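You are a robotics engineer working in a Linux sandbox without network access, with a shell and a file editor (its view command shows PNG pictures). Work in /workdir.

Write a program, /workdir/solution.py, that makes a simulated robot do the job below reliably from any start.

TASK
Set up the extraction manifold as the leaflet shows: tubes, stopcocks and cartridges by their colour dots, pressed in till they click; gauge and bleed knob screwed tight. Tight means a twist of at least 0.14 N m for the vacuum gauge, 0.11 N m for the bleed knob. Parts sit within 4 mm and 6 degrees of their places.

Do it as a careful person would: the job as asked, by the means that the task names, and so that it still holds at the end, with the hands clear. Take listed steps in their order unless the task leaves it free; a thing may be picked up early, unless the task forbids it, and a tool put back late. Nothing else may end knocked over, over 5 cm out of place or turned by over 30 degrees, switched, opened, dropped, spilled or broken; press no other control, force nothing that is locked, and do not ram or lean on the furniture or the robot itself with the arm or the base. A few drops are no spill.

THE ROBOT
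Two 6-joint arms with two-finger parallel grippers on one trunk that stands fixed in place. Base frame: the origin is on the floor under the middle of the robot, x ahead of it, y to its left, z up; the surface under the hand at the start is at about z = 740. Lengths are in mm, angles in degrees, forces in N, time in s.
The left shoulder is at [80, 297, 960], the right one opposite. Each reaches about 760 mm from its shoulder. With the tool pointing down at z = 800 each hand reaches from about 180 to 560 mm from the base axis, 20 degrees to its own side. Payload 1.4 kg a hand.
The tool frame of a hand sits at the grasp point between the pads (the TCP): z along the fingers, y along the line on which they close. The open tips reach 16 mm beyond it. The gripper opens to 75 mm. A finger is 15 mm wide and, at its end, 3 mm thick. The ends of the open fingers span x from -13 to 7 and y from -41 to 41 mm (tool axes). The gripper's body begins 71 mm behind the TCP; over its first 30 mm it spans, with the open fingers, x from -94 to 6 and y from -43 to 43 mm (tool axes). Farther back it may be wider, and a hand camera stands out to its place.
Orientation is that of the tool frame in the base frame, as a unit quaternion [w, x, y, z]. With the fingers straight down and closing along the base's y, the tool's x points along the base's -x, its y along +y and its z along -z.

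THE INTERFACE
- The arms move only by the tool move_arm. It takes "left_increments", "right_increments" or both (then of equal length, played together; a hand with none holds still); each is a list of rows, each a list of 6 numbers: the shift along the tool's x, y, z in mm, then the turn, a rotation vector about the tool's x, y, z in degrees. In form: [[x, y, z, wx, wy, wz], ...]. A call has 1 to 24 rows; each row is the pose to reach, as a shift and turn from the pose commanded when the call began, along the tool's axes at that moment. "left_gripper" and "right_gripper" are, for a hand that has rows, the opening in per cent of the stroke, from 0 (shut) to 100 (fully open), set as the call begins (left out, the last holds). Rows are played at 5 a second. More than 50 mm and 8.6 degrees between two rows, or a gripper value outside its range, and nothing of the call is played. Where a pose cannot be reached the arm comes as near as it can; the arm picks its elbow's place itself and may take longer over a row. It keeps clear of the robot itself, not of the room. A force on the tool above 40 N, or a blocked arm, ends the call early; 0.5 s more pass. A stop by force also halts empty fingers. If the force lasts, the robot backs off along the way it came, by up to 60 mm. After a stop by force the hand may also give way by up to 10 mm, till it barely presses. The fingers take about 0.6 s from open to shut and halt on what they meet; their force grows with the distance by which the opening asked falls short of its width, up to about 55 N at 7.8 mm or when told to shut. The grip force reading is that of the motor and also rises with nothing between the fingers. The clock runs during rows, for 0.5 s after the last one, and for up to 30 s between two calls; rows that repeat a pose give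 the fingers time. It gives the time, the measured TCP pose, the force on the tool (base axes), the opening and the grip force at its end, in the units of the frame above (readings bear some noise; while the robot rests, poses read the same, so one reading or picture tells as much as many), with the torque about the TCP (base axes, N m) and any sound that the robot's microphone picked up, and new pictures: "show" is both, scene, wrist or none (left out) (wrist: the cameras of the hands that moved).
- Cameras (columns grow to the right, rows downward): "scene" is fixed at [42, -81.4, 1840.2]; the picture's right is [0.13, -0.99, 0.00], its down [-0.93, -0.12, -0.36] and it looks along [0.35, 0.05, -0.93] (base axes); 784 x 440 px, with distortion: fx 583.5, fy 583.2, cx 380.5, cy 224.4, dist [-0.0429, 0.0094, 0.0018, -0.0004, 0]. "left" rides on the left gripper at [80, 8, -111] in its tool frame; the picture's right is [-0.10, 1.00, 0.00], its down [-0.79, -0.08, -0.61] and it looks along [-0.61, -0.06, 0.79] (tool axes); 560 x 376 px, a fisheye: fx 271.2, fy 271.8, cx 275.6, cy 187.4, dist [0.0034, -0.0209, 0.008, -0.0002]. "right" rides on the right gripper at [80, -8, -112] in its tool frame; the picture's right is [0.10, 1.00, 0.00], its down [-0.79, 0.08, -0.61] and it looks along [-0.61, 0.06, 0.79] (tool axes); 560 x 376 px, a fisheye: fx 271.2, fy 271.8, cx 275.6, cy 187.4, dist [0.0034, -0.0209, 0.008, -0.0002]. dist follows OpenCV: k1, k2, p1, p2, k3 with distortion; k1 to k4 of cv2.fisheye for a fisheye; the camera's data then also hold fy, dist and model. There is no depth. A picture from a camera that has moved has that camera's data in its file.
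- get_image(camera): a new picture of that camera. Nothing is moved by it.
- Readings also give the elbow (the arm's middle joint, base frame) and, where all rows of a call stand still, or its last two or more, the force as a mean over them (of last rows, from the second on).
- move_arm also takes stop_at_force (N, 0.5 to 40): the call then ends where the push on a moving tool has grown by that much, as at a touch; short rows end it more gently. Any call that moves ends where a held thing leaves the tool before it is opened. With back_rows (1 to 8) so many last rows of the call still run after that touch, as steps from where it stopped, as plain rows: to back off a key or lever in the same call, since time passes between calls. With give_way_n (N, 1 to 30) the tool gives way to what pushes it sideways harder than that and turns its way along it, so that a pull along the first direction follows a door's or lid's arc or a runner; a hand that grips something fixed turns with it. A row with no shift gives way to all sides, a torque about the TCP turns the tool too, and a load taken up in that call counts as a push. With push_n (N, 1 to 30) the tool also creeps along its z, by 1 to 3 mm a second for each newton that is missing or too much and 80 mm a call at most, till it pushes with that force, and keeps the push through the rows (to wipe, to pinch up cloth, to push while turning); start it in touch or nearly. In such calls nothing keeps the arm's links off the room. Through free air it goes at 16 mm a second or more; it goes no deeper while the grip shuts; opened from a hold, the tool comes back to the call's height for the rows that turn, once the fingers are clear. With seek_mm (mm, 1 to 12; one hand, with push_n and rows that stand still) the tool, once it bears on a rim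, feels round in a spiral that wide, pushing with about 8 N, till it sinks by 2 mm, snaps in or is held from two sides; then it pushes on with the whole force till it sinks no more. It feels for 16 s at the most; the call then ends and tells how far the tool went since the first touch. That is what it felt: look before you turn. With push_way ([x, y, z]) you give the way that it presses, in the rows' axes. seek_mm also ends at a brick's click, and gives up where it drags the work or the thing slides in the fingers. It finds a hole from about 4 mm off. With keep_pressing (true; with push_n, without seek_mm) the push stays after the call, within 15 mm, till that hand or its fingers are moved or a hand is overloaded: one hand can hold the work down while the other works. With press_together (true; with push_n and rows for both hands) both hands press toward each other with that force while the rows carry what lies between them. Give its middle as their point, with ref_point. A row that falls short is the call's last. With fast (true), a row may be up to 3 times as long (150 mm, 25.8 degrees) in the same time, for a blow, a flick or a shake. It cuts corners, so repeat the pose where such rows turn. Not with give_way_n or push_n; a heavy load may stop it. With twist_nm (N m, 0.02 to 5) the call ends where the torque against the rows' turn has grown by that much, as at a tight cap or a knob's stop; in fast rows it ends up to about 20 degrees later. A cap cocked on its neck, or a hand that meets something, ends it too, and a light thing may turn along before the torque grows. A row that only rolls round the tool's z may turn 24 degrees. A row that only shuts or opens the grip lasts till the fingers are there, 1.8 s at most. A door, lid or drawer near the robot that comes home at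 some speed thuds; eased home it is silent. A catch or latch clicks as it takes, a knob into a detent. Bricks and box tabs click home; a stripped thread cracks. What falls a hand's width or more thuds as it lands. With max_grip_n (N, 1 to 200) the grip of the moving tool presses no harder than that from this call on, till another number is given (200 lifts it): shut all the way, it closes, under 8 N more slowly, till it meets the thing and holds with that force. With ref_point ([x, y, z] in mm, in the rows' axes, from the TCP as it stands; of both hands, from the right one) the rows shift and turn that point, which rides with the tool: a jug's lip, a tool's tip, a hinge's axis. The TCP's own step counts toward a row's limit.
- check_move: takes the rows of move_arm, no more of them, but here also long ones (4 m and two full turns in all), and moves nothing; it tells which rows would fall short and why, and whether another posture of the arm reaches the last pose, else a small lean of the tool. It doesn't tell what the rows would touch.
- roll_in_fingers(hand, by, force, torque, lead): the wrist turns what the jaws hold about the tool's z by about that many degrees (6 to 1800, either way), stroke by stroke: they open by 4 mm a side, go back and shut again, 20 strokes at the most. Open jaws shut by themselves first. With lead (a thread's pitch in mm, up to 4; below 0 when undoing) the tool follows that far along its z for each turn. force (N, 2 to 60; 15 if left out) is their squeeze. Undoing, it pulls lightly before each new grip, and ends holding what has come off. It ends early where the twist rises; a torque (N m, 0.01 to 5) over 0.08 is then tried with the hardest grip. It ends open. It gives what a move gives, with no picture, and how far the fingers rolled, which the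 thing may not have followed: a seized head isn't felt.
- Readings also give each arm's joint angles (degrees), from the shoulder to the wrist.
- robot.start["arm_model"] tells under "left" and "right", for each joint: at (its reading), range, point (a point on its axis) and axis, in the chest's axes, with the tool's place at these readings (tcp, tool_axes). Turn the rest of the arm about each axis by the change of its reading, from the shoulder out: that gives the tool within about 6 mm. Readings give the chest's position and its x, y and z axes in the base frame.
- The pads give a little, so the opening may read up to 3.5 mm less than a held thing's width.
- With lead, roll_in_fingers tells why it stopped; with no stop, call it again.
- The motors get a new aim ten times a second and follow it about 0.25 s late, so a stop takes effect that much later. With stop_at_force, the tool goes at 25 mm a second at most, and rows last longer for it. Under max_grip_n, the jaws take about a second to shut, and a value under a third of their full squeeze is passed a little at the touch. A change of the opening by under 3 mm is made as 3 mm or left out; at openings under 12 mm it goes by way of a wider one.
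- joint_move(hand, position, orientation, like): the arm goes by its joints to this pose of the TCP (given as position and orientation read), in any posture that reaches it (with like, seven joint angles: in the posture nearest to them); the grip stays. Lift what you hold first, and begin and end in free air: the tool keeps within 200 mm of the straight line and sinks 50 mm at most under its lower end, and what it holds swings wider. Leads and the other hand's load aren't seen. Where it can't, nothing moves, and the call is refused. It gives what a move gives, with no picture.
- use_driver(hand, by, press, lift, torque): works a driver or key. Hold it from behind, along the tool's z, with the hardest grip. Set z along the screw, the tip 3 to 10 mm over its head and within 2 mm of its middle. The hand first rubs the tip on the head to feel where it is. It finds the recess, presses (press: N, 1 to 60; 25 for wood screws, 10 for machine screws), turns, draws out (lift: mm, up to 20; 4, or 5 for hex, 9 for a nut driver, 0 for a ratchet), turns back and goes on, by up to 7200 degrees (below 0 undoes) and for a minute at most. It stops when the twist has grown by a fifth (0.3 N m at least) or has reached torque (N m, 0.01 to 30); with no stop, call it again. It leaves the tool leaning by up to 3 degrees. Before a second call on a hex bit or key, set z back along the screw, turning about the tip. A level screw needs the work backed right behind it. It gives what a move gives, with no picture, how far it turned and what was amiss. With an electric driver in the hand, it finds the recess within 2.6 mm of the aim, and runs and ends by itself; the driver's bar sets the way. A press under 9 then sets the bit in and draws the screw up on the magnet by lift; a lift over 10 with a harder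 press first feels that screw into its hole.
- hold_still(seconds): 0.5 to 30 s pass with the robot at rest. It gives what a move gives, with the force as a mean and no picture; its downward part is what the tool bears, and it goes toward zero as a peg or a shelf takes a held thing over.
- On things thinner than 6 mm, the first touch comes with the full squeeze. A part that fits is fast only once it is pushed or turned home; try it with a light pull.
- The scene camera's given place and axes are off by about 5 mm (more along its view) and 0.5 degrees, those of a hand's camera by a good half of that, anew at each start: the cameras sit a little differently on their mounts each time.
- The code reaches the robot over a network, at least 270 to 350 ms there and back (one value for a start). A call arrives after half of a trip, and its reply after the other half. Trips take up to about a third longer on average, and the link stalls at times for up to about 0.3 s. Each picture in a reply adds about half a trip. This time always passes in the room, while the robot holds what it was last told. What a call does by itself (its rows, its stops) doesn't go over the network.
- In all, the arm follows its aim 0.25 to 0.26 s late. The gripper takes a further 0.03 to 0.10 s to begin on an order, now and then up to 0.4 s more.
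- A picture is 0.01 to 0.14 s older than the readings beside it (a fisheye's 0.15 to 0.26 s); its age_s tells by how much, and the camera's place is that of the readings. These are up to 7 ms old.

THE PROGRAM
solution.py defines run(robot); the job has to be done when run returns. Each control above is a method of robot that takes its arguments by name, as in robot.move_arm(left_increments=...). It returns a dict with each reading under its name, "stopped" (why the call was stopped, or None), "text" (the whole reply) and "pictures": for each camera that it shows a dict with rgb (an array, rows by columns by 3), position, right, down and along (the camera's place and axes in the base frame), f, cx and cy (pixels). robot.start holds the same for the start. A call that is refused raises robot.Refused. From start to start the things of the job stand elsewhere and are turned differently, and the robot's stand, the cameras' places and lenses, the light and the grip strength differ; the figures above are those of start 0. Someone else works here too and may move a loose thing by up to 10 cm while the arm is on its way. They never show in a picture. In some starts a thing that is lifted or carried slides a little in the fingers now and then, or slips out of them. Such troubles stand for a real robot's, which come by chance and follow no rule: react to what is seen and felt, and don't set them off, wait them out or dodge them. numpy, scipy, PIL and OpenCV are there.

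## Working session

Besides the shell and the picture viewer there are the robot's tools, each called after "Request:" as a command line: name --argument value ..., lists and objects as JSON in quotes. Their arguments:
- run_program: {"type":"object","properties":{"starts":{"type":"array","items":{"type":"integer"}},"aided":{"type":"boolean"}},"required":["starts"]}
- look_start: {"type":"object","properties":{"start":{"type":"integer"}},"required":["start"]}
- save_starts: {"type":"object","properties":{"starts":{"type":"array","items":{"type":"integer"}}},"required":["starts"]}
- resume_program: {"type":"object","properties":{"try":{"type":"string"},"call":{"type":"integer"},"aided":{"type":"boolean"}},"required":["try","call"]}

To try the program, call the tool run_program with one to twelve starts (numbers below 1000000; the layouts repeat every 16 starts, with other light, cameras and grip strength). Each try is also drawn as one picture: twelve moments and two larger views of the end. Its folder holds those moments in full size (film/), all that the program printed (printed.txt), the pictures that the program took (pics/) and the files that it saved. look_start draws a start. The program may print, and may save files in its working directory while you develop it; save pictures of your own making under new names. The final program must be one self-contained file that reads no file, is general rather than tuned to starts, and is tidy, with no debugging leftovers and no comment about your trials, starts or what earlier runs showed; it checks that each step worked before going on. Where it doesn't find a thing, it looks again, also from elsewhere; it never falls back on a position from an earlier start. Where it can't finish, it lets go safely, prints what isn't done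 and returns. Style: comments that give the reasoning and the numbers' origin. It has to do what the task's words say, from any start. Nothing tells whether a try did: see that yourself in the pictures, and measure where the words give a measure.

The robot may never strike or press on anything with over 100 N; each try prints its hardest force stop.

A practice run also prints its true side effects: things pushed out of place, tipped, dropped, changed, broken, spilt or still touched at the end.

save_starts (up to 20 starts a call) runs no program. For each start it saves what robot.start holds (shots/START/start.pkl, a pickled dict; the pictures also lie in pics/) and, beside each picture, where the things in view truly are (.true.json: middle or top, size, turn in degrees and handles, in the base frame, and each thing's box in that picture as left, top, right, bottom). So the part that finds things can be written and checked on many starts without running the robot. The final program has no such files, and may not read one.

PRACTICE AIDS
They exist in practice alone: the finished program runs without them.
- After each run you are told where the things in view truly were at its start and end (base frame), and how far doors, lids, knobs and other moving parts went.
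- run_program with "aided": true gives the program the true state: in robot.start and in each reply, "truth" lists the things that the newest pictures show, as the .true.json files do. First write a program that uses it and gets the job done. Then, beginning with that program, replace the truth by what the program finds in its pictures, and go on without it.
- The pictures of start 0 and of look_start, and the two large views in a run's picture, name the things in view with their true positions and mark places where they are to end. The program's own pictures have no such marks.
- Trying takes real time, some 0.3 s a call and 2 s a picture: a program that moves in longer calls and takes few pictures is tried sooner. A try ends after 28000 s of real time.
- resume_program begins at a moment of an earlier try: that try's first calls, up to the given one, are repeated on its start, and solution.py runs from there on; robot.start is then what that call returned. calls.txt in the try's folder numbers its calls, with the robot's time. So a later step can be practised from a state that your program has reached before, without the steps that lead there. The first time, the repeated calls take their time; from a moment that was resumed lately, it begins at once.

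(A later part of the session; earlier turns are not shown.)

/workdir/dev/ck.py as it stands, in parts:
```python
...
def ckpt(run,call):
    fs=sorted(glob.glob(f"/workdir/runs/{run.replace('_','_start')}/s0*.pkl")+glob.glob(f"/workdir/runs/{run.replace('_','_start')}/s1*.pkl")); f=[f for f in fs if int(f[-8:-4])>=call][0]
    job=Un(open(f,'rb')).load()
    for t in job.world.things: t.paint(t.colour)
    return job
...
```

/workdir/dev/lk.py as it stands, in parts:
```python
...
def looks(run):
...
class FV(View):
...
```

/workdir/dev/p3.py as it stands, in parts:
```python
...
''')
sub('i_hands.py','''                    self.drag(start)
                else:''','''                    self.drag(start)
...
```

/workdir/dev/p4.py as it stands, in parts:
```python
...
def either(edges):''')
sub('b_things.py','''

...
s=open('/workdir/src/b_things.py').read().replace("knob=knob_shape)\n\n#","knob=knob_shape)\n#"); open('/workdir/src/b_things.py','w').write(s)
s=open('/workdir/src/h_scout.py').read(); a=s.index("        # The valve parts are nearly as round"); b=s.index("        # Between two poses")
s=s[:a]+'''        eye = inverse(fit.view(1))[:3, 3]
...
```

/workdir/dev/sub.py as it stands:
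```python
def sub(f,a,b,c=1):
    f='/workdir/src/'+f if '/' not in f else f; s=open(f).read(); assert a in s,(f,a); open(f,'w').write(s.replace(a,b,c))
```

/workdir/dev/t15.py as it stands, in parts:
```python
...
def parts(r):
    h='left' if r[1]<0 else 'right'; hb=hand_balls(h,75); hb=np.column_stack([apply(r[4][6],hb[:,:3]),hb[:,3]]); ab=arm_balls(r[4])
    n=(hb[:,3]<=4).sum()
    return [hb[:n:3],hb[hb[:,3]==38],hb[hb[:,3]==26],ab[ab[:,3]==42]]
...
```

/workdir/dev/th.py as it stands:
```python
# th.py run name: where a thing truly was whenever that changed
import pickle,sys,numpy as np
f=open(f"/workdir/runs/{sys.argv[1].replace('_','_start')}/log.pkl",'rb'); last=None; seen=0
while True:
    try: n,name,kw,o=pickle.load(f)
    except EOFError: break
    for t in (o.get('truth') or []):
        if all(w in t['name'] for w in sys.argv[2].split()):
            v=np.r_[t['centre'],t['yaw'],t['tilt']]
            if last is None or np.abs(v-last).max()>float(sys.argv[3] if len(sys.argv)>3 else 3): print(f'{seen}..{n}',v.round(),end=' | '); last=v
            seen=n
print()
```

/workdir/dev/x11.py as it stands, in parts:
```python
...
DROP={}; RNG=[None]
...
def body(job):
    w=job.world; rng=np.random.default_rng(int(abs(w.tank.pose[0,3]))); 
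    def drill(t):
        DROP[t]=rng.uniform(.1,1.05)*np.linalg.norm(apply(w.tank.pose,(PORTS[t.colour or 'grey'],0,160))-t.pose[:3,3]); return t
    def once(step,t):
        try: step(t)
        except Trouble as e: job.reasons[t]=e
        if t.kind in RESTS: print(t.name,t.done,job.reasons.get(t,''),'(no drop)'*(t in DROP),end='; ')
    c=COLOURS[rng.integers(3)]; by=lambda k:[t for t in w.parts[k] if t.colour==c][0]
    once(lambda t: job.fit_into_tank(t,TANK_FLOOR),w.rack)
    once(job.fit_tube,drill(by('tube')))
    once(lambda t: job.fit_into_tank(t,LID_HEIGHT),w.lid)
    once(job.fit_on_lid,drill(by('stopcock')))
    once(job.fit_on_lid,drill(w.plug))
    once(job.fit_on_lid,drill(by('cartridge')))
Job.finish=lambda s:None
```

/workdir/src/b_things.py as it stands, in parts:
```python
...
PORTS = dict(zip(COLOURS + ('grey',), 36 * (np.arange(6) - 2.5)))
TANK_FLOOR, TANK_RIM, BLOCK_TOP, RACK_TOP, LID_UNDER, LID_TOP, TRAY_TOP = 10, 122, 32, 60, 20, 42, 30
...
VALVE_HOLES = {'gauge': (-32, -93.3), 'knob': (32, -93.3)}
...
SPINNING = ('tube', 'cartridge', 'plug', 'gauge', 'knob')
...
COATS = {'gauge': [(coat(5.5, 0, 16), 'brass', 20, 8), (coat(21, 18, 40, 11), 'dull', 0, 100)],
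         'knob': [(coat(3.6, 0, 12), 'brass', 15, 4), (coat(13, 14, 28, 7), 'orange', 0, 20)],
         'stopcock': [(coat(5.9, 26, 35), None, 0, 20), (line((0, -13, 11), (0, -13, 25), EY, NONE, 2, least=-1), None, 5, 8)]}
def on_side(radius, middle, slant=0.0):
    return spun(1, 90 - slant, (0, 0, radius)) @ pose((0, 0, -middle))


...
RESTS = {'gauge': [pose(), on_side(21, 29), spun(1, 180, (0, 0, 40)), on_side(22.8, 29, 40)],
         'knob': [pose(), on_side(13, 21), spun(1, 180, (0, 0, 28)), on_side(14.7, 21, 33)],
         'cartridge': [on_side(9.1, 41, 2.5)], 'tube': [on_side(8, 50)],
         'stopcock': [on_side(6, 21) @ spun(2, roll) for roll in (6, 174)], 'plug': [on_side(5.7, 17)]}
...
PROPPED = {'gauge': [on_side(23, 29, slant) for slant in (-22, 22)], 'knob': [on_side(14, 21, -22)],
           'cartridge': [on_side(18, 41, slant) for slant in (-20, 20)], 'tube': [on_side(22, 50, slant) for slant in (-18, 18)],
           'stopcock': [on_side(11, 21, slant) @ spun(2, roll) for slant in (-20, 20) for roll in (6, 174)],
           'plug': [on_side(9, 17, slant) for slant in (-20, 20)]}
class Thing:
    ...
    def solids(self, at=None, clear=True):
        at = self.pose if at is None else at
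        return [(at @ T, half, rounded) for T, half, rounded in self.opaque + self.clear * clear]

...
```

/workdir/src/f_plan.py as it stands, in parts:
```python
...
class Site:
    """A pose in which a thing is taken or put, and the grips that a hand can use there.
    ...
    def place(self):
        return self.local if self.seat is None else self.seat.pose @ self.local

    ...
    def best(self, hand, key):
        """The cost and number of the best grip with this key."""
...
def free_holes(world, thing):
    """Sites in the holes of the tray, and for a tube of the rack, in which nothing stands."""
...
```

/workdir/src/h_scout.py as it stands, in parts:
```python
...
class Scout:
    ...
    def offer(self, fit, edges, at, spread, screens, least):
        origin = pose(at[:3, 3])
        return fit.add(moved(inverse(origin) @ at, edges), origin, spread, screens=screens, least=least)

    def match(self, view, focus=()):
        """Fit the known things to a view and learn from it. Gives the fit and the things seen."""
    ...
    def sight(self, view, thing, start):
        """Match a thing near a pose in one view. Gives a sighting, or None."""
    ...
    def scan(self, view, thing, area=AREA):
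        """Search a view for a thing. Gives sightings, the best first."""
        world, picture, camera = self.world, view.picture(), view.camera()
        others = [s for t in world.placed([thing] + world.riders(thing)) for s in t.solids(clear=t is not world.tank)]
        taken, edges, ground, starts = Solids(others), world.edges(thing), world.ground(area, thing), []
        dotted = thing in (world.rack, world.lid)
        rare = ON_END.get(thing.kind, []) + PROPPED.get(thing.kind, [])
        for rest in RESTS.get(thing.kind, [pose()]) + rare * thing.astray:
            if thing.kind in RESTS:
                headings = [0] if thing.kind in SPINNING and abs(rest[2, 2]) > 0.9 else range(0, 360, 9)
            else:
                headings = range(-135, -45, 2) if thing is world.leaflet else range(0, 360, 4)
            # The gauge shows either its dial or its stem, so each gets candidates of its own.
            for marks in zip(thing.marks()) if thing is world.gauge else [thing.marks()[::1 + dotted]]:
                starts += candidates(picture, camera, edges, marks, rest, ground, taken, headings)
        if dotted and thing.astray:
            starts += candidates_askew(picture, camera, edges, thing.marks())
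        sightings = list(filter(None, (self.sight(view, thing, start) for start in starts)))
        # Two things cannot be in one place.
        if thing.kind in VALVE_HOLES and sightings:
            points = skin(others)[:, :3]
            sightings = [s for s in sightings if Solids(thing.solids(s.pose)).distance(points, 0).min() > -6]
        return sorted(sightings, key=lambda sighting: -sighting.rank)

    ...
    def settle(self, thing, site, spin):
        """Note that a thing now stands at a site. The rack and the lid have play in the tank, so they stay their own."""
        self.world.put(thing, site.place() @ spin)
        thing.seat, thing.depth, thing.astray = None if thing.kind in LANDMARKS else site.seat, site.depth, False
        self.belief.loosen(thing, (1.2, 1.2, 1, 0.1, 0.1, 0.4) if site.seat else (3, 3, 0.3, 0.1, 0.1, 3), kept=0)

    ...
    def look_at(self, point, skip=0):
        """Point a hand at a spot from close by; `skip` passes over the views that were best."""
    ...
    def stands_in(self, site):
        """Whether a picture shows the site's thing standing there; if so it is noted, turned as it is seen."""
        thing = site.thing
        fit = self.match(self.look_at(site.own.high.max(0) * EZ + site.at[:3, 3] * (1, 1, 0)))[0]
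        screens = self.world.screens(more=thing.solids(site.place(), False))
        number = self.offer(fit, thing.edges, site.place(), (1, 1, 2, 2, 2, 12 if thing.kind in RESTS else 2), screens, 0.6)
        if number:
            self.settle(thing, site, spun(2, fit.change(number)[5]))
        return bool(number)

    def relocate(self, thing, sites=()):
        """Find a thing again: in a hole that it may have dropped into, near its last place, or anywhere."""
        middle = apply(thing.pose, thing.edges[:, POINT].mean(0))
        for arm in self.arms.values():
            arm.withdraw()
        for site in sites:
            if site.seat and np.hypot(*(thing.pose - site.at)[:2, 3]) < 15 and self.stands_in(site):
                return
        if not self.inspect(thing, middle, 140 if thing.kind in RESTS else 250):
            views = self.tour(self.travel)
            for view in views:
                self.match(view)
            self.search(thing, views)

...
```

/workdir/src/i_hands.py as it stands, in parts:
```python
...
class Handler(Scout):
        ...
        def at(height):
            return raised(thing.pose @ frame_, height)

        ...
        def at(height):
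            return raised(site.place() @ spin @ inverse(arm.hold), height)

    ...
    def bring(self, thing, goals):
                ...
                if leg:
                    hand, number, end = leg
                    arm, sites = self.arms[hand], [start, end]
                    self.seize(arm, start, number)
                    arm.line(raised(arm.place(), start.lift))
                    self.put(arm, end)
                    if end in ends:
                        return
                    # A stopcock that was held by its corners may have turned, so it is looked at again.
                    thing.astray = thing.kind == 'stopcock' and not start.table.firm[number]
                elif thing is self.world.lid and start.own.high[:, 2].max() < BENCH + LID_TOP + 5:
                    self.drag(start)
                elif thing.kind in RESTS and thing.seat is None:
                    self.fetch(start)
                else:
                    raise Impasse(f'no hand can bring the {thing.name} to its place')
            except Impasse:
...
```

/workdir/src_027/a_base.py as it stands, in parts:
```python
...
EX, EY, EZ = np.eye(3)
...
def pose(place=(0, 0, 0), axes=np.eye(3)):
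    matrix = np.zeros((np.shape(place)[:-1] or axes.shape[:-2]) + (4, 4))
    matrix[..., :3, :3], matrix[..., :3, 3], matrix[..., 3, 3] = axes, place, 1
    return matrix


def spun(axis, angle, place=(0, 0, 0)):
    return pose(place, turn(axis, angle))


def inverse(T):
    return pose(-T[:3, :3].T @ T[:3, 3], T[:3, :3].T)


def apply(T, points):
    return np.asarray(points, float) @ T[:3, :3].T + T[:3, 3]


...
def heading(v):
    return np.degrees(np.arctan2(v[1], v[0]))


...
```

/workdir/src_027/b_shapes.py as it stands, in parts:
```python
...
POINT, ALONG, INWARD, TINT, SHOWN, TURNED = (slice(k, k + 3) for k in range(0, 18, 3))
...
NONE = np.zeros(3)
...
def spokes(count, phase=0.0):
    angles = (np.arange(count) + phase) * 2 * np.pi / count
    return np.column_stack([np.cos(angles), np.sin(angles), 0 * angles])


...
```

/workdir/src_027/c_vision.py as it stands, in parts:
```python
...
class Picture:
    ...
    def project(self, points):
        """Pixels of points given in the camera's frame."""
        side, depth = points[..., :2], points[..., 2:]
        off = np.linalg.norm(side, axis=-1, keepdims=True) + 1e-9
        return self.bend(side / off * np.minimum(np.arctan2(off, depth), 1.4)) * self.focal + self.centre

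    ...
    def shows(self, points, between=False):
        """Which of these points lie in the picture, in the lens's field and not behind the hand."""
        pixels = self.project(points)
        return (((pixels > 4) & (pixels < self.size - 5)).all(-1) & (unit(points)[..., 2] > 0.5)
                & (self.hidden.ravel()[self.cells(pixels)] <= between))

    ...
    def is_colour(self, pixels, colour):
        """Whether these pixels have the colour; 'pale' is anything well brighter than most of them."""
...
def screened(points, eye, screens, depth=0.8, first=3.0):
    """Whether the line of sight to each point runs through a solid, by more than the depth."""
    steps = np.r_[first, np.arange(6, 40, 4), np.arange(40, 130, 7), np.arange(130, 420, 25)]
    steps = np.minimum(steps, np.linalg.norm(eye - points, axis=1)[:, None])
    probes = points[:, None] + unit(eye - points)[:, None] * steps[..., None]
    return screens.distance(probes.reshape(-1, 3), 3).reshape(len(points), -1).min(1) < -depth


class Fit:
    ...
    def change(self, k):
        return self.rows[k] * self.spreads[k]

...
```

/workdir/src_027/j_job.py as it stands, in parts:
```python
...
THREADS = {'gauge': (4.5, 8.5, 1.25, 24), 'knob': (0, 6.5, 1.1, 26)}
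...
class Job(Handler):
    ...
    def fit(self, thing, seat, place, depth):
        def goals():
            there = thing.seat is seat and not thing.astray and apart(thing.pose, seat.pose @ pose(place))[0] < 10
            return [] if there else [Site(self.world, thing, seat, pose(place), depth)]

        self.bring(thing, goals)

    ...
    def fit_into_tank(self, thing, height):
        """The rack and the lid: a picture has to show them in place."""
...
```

View /workdir/v/a.png

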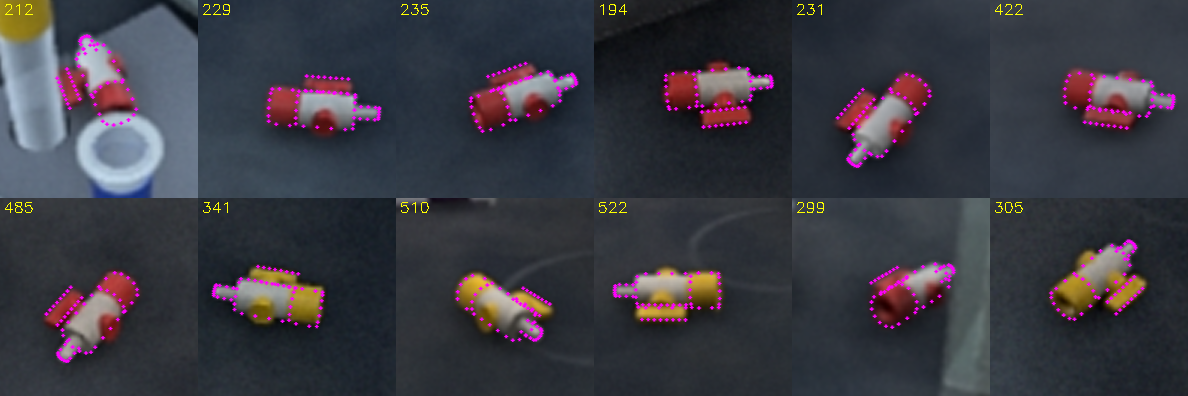

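```bash
cd /workdir/dev; python th.py 028_13 'green collection' 6 | cut -c1-400; python th.py 028_9 'red collection' 6 | cut -c1-400; OMP_NUM_THREADS=1 python t92.py 028_4:red_tube:103,107 028_6:yellow_tube:99,105 028_7:yellow_tube:91,96,108 028_9:red_tube:94,98 028_4:plug:327,332,439
```

```text
0..0 [457. 448. 794. -88.   0.] | 95..96 [456. 447. 831. -88.   0.] | 96..97 [ 551.  340.  847. -131.    3.] | 97..98 [ 551.  341.  790. -120.    1.] | 165..166 [528. 274. 748.  29.  90.] | 396..397 [537. 276. 750.  20.  90.] | 397..398 [536. 276. 779.  20.  90.] | 398..399 [535. 447. 793.  20.  90.] | 399..400 [338. 584. 793.  80.  91.] | 400..401 [246. 448. 778. 139.  88.] | 401..402 [246. 449. 
0..0 [428. 171. 794. -94.   0.] | 88..89 [428. 172. 834. -96.   0.] | 89..90 [485. 116. 850. -97.   0.] | 90..91 [467.  63. 848. -73.   2.] | 91..92 [466.  36. 786. -66.  27.] | 
028_4 104 0s 30/91 d4^1.0r0; 4/45 d7^0.3r-1;
028_4 109 0s 19/70 d4^1.0r-0; 8/58 d175^0.3r-1; 2/43 d146^0.3r-1;
028_6 103 0s 27/82 d4^1.0r0; 7/83 d114^-0.3r-1; 5/50 d142^0.3r-1; 2/58 d142^0.1r-1;
028_6 105 0s 26/81 d5^1.0r0;
028_7 96 0s 31/89 d12^1.0r0; 12/100 d86^-0.3r-1; -2/47 d87^-0.0r-1; -2/50 d57^-0.3r-1;
028_7 96 0s 31/89 d12^1.0r0; 12/100 d86^-0.3r-1; -2/47 d87^-0.0r-1; -2/50 d57^-0.3r-1;
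028_7 108 0s 35/100 d16^1.0r-0; 10/72 d108^-0.3r-1; 2/42 d146^0.3r-1; -3/42 d20^0.3r-1;
028_9 99 0s -4/42 d57^-0.0r-1; -5/40 d55^-0.3r-1; -5/40 d85^-0.0r-1;
028_9 99 0s -4/42 d57^-0.0r-1; -5/40 d55^-0.3r-1; -5/40 d85^-0.0r-1;
028_4 332 1s 13/62 d143^1.0r0; 4/59 d78^0.3r-1; 3/57 d11^-0.4r-1; -3/43 d71^-0.3r-1;
028_4 332 1s 13/62 d143^1.0r0; 4/59 d78^0.3r-1; 3/57 d11^-0.4r-1; -3/43 d71^-0.3r-1;
028_4 439 1s 10/70 d120^0.3r-1; 10/71 d63^0.4r-1; 10/68 d153^-0.0r-1; 7/64 d165^-0.0r-1;
```

View /workdir/v/a.png

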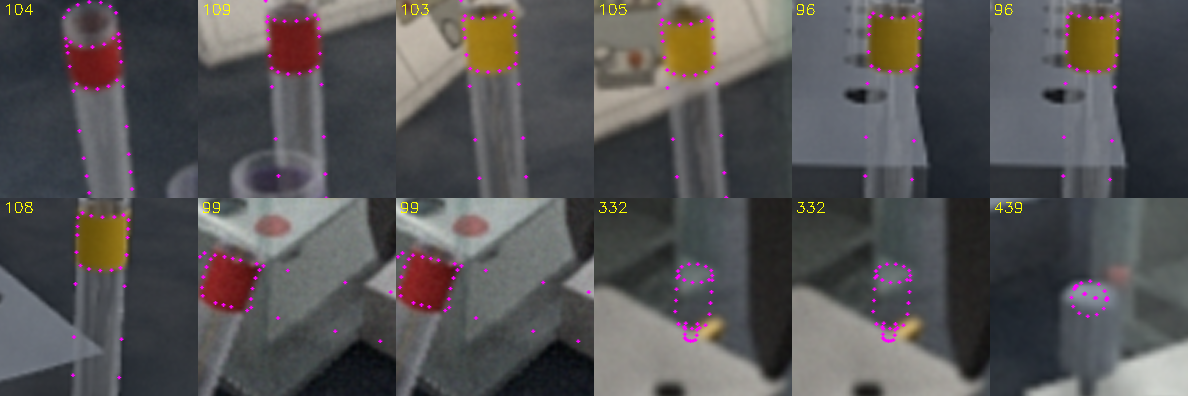

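```bash
cd /workdir/dev; python - <<'E'
from sub import sub
sub('b_things.py',"""           'cartridge': [on_side(18, 41, slant) for slant in (-20, 20)], 'tube': [on_side(22, 50, slant) for slant in (-18, 18)],
""","""           'cartridge': [on_side(height, 41, slant) for height, slant in ((18, -20), (18, 20), (30, 43), (38, 65))],
           'tube': [on_side(height, 50, slant) for height, slant in ((22, -18), (22, 18), (38, 40), (47, 58), (50, 73))],
""")
sub('h_scout.py',"headings = [0] if thing.kind in SPINNING and abs(rest[2, 2]) > 0.9 else","headings = [0] if thing.kind in SPINNING and abs(rest[2, 2]) > 0.99 else")
sub('h_scout.py','''        fit = self.match(self.look_at(site.own.high.max(0) * EZ + site.at[:3, 3] * (1, 1, 0)))[0]
        screens = self.world.screens(more=thing.solids(site.place(), False))
        number = self.offer(fit, thing.edges, site.place(), (1, 1, 2, 2, 2, 12 if thing.kind in RESTS else 2), screens, 0.6)
        if number:
            self.settle(thing, site, spun(2, fit.change(number)[5]))
        return bool(number)
''','''        top = site.own.high.max(0) * EZ + site.at[:3, 3] * (1, 1, 0)
        view = self.look_at(top)
        screens = self.world.screens(more=thing.solids(site.place(), False))
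        edges = thing.edges[np.hypot(*thing.edges[:, :2].T) < 8] if thing.kind == 'stopcock' else thing.edges
        if not self.offer(self.match(view)[0], edges, site.place(), (1, 1, 2, 2, 2, 2), screens, 0.6):
            return False
        angle = self.lever_angle(site, [view, self.look_at(top, 1)]) if thing.kind == 'stopcock' else 0
        self.settle(thing, site, spun(2, angle))
        return True

    def lever_angle(self, site, views):
        """How far a stopcock is turned in its site: the middle of the angles at which its lever's colour shows."""
        angles, thing = np.arange(0, 360, 4), site.thing
        handle = COATS['stopcock'][1][0][:, POINT]
        votes = np.zeros(len(angles))
        for view in views:
            self.match(view)
            picture, camera = view.picture(), view.camera()
            points = np.vstack([apply(site.place() @ spun(2, angle), handle) for angle in angles])
            shown = ~screened(points, camera[:3, 3], self.world.screens(more=thing.solids(site.place())[:1]), -1)
            coloured = picture.is_colour(picture.project(apply(inverse(camera), points)), thing.colour)
            votes += (shown * (coloured - 0.7)).reshape(len(angles), -1).mean(1)
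        return heading(np.exp(8 * votes) @ spokes(len(angles)))
''')
sub('h_scout.py',"""        for site in sites:
            if site.seat and np.hypot(*(thing.pose - site.at)[:2, 3]) < 15 and self.stands_in(site):
                return
""","""        holes = [site for site in [*sites, *free_holes(self.world, thing)]
                 if site.seat and np.hypot(*(thing.pose - site.at)[:2, 3]) < 17]
        if holes and self.stands_in(holes[0]):
            return
""")
sub('i_hands.py',"# A stopcock that was held by its corners may have turned, so it is looked at again.","# A stopcock that was held by the very tips may have turned, so it is looked at again.")
E
cat > t93.py <<'E'
# lever_angle on recorded looks at tray stopcocks
from lk import *
for run,name,ns,hole in (('028_1','red stopcock',(258,262),21),('028_6','yellow stopcock',(541,544),-105),('028_7','yellow stopcock',(325,331),-105),('028_9','red stopcock',(352,360),21)):
    L=looks(run); j=ckpt(run,150); w=j.world; t=[t for t in w.things if t.name==name][0]; j.match=lambda v:None
    n=max(m for m in L if m<=ns[1]); r=L[n]
    for o in w.things:
        if o.name in r['things']: o.pose=r['things'][o.name][0]
    out=[]
    for o in w.parts['stopcock']:
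        loc=inverse(w.tray.pose)@o.pose if o is not t else pose((hole,-48,22)); o.astray=True
        out.append(f"{'*'*(o is t)}{j.lever_angle(Site(w,o,w.tray,loc),[FV(j,r)]):.0f}"); o.astray=False
    print(run,n,out,'tray',round(heading(w.tray.pose[:,0])))
E
OMP_NUM_THREADS=1 python t93.py; python th.py 028_7 'yellow stopcock' | grep -o -E '3[23][0-9]\.\.[^|]*' | tail -2;  python th.py 028_9 'red stopcock' | grep -o -E '3[45][0-9]\.\.[^|]*' | tail -1
```

```text
028_1 262 ['*4', '-9', '-60', '-18', '-18'] tray -95
028_6 544 ['69', '*36', '44', '134', '113'] tray -99
028_7 331 ['-58', '*-39', '-10', '-11', '-49'] tray -118
028_9 360 ['*-39', '-110', '81', '-158', '128'] tray -95
322..323 [ 327.  306.  780. -145.    4.] 
323..324 [ 326.  306.  779. -145.    0.] 
352..353 [ 328.  139.  779. -136.    0.] 
```

```bash
cd /workdir/dev; python - <<'E'
import re
s=open('/workdir/src/h_scout.py').read()
a=s.index("    def lever_angle"); b=s.index("    def relocate")
s=s[:a]+'''    def lever_angle(self, site, views):
        """How far a stopcock is turned in its site, as these views bear it out best."""
        starts = site.place() @ spun(2, np.arange(0, 360, 10))
        rows = [list(filter(None, (self.sight(view, site.thing, start) for view in views))) for start in starts]
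        ranks = np.array([sum(sighting.rank for sighting in row) for row in rows])
        return heading(np.exp(ranks / 2) @ spokes(len(starts)))

'''+s[b:]
open('/workdir/src/h_scout.py','w').write(s)
E
time OMP_NUM_THREADS=1 python t93.py
```

```text
028_1 262 ['*15', '-5', '-4', '-6', '-13'] tray -95
028_6 544 ['2', '*23', '-0', '1', '-3'] tray -99
028_7 331 ['90', '*-40', '90', '-12', '-9'] tray -118
028_9 360 ['*-24', '2', '-9', '11', '-3'] tray -95
real	0m10.920s
user	0m10.645s
sys	0m0.096s
```

```bash
cd /workdir/dev; python - <<'E'
from sub import sub
sub('h_scout.py',"""        ranks = np.array([sum(sighting.rank for sighting in row) for row in rows])
        return heading(np.exp(ranks / 2) @ spokes(len(starts)))
""","""        ways = [np.exp(sum(s.rank for s in row) / 4) * sighting.pose[:3, 0] for row in rows for sighting in row]
        return heading(site.place()[:3, :3].T @ sum(ways, NONE))
""")
E
OMP_NUM_THREADS=1 python t93.py;export OMP_NUM_THREADS=1; (timeout 500 python md.py stopcock 2 0 1 2 3 4 5 6 7 > o1.txt 2>&1 &) ; timeout 500 python md.py stopcock 2 8 9 10 11 12 13 14 15 > o2.txt 2>&1; sleep 25; cat o1.txt o2.txt | sed -E 's/\.?\]/]/g; s/\. +/ /g; s/\[ +/[/g; s/sto://g; s/ \[[^]]*\] tank//; s/bench\[[^]]*\]\^0/b/g; s/fetch/f/g' | cut -c1-100
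```

```text
028_1 262 ['*-7', '-10', '-28', '-17', '-25'] tray -95
028_6 544 ['25', '*37', '19', '6', '13'] tray -99
028_7 331 ['0', '*-43', '0', '-24', '-25'] tray -118
028_9 360 ['*-44', '-1', '14', '-16', '4'] tray -95
ok  0 0 [27 -30] h-49^0.0 f f l55(20)>tray l20>tray r20 14s
ok  0 1 [-109 -66] h48^0.0 f l-50(28)>b l55(22)>tray r30 14s
ok  1 0 [-174 9] h-145^0.0 f l-90(31)>b l55(22)>tray r20 14s
ok  1 1 [-209 -14] h-28^0.0 f l90(34)>b l55(22)>tray r5 11s
ok  2 0 [-151 -56] h-162^0.0 l55(32)>tray l30 4s
ok  2 1 [-54 -138] h-173^0.0 l-90(39)>b l55(19)>tray l40 5s
ok  3 0 [-174 -6] h-61^0.0 f l90(31)>b l55(22)>tray l40 8s
ok  3 1 [-167 -115] h-96^0.0 f l90(31)>b l55(18)>tray r25 7s
ok  4 0 [-155 51] h56^0.0 f l55(18)>tray l20 6s
ok  4 1 [-24 45] h-31^0.0 f r-90(31)>b l55(18)>tray l50 7s
ok  5 0 [-145 -17] h-64^0.0 f r-50(25)>b l55(22)>tray l20 15s
ok  5 1 [-66 -2] h-2^0.0 f r55(21)>tray l20 11s
ok  6 0 [-268 -115] h-14^0.0 f r-50(26)>b r55(21)>tray r25 8s
ok  6 1 [-299 -44] h-144^0.0 f l-50(27)>b l55(20)>tray r20 8s
ok  7 0 [-281 -38] h34^0.0 f l90(31)>b l55(24)>tray r15 6s
ok  7 1 [16 38] h108^0.0 f r55(17)>tray l15>tray r20 9s
SUM stopcock 0 16

BAD 7 1 [16 38] h108^0.0 f f f f f f f f f f !gave up on the yellow stopcock: it takes too many stop
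SUM stopcock 15 16
BAD 8 0 [-134 4] h-8^0.0 f !no hand gets at the yellow stopcock! 3s
BAD 8 1 [-212 49] h-168^0.0 f !no hand gets at the purple stopcock! 2s
ok  9 0 [-245 -81] h179^0.0 f l-50(23)>b r55(19)>tray r15 12s
ok  9 1 [-178 -23] h62^0.0 l55(22)>tray r30(18) 5s
ok  10 0 [-217 45] h69^0.0 f f r-90(31)>b l55(17)>tray l55 15s
ok  10 1 [-261 -156] h72^0.0 f f r90(31)>b l55(19)>tray l35 15s
ok  11 0 [-168 9] h-161^0.0 f l-50(25)>b r55(19)>tray l20>tray l50 9s
ok  11 1 [-85 -73] h-121^0.0 f l55(18)>tray l65(17) 6s
ok  12 0 [-228 -54] h130^0.0 l-50(22)>tray l-10>tray r30 5s
ok  12 1 [-99 -2] h-149^0.0 l40(20)>tray r25 3s
ok  13 0 [-117 -45] h178^0.0 l-20>tray l20 3s
BAD 13 1 [-80 -64] h-38^0.0 f f f f f f f f f f !gave up on the yellow stopcock: it takes too many s
ok  14 0 [-195 116] h-19^0.0 f f l90(31)>b l55(18)>tray l30 10s
ok  14 1 [-80 -88] h-141^0.0 l90(33)>b l55(18)>tray l40(16) 5s
ok  15 0 [-381 23] h-117^0.0 f l-90(30)>b l-50(20)>tray r20 7s
BAD 15 1 [-154 -43] h143^0.0 f f f f f f f f f f !gave up on the green stopcock: it takes too many s
SUM stopcock 4 16
```

```bash
cd /workdir/dev; pkill -f md.py; python - <<'E'
from sub import sub
sub('h_scout.py',"""        ways = [np.exp(sum(s.rank for s in row) / 4) * sighting.pose[:3, 0] for row in rows for sighting in row]
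        return heading(site.place()[:3, :3].T @ sum(ways, NONE))
""","""        ranks = np.array([sum(sighting.rank for sighting in row) for row in rows])
        return heading((np.exp(ranks / 2) - 1) @ spokes(len(starts)))
""")
s=open('x11.py').read()
s=s.replace("""    once(lambda t: job.fit_into_tank(t,TANK_FLOOR),w.rack)
""","""    for v in (w.gauge,w.knob): once(lambda t:(job.fit(t,w.tank,(*VALVE_HOLES[t.kind],BLOCK_TOP-THREADS[t.kind][0]),THREADS[t.kind][0]),setattr(t,'done',True)),drill(v))
    once(lambda t: job.fit_into_tank(t,TANK_FLOOR),drill(w.rack))
    if not w.rack.done: return
""").replace("LID_HEIGHT),w.lid)","LID_HEIGHT),drill(w.lid))\n    if not w.lid.done: return").replace("    once(job.fit_on_lid,drill(w.plug))\n","")
s=s.replace("(PORTS[t.colour or 'grey'],0,160)","(*VALVE_HOLES[t.kind],60) if t.kind in VALVE_HOLES else (PORTS.get(t.colour,0),0,180)").replace("if t.kind in RESTS: print(t.name,t.done,job.reasons.get(t,''),'(no drop)'*(t in DROP),end='; ')","print(t.kind,int(t.done),job.reasons.get(t,''),'(no drop)'*(t in DROP),end='; ')")
open('x12.py','w').write(s)
E
grep -h -B1 "slipped out" ../runs/02[4-7]_*/trace.txt | grep -v "^--" | sed -E 's/ d \[.*at / /; s/ F .*gap/ gap/; s/  +/ /g' | cut -c1-90; ./mk.sh x12.py
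```

```text
[91 462s] >> put gauge@tank[-32. -93.3 27.5]
[92 468s] TROUBLE the gauge slipped out
[207 1040s] >> put rack@tank[ 0. 0. 10.]
[208 1045s] TROUBLE the rack slipped out
[69 364s] >> put gauge@tank[-32. -93.3 27.5]
[70 367s] TROUBLE the gauge slipped out
[159 842s] >> put rack@tank[ 0. 0. 10.]
[160 846s] TROUBLE the rack slipped out
[82 394s] >> put gauge@tank[-32. -93.3 27.5]
[83 399s] TROUBLE the gauge slipped out
[469 1921s] l 9 [369.8 110.4 966.1] gap 10.4 
[470 1925s] TROUBLE the green stopcock slipped out
```

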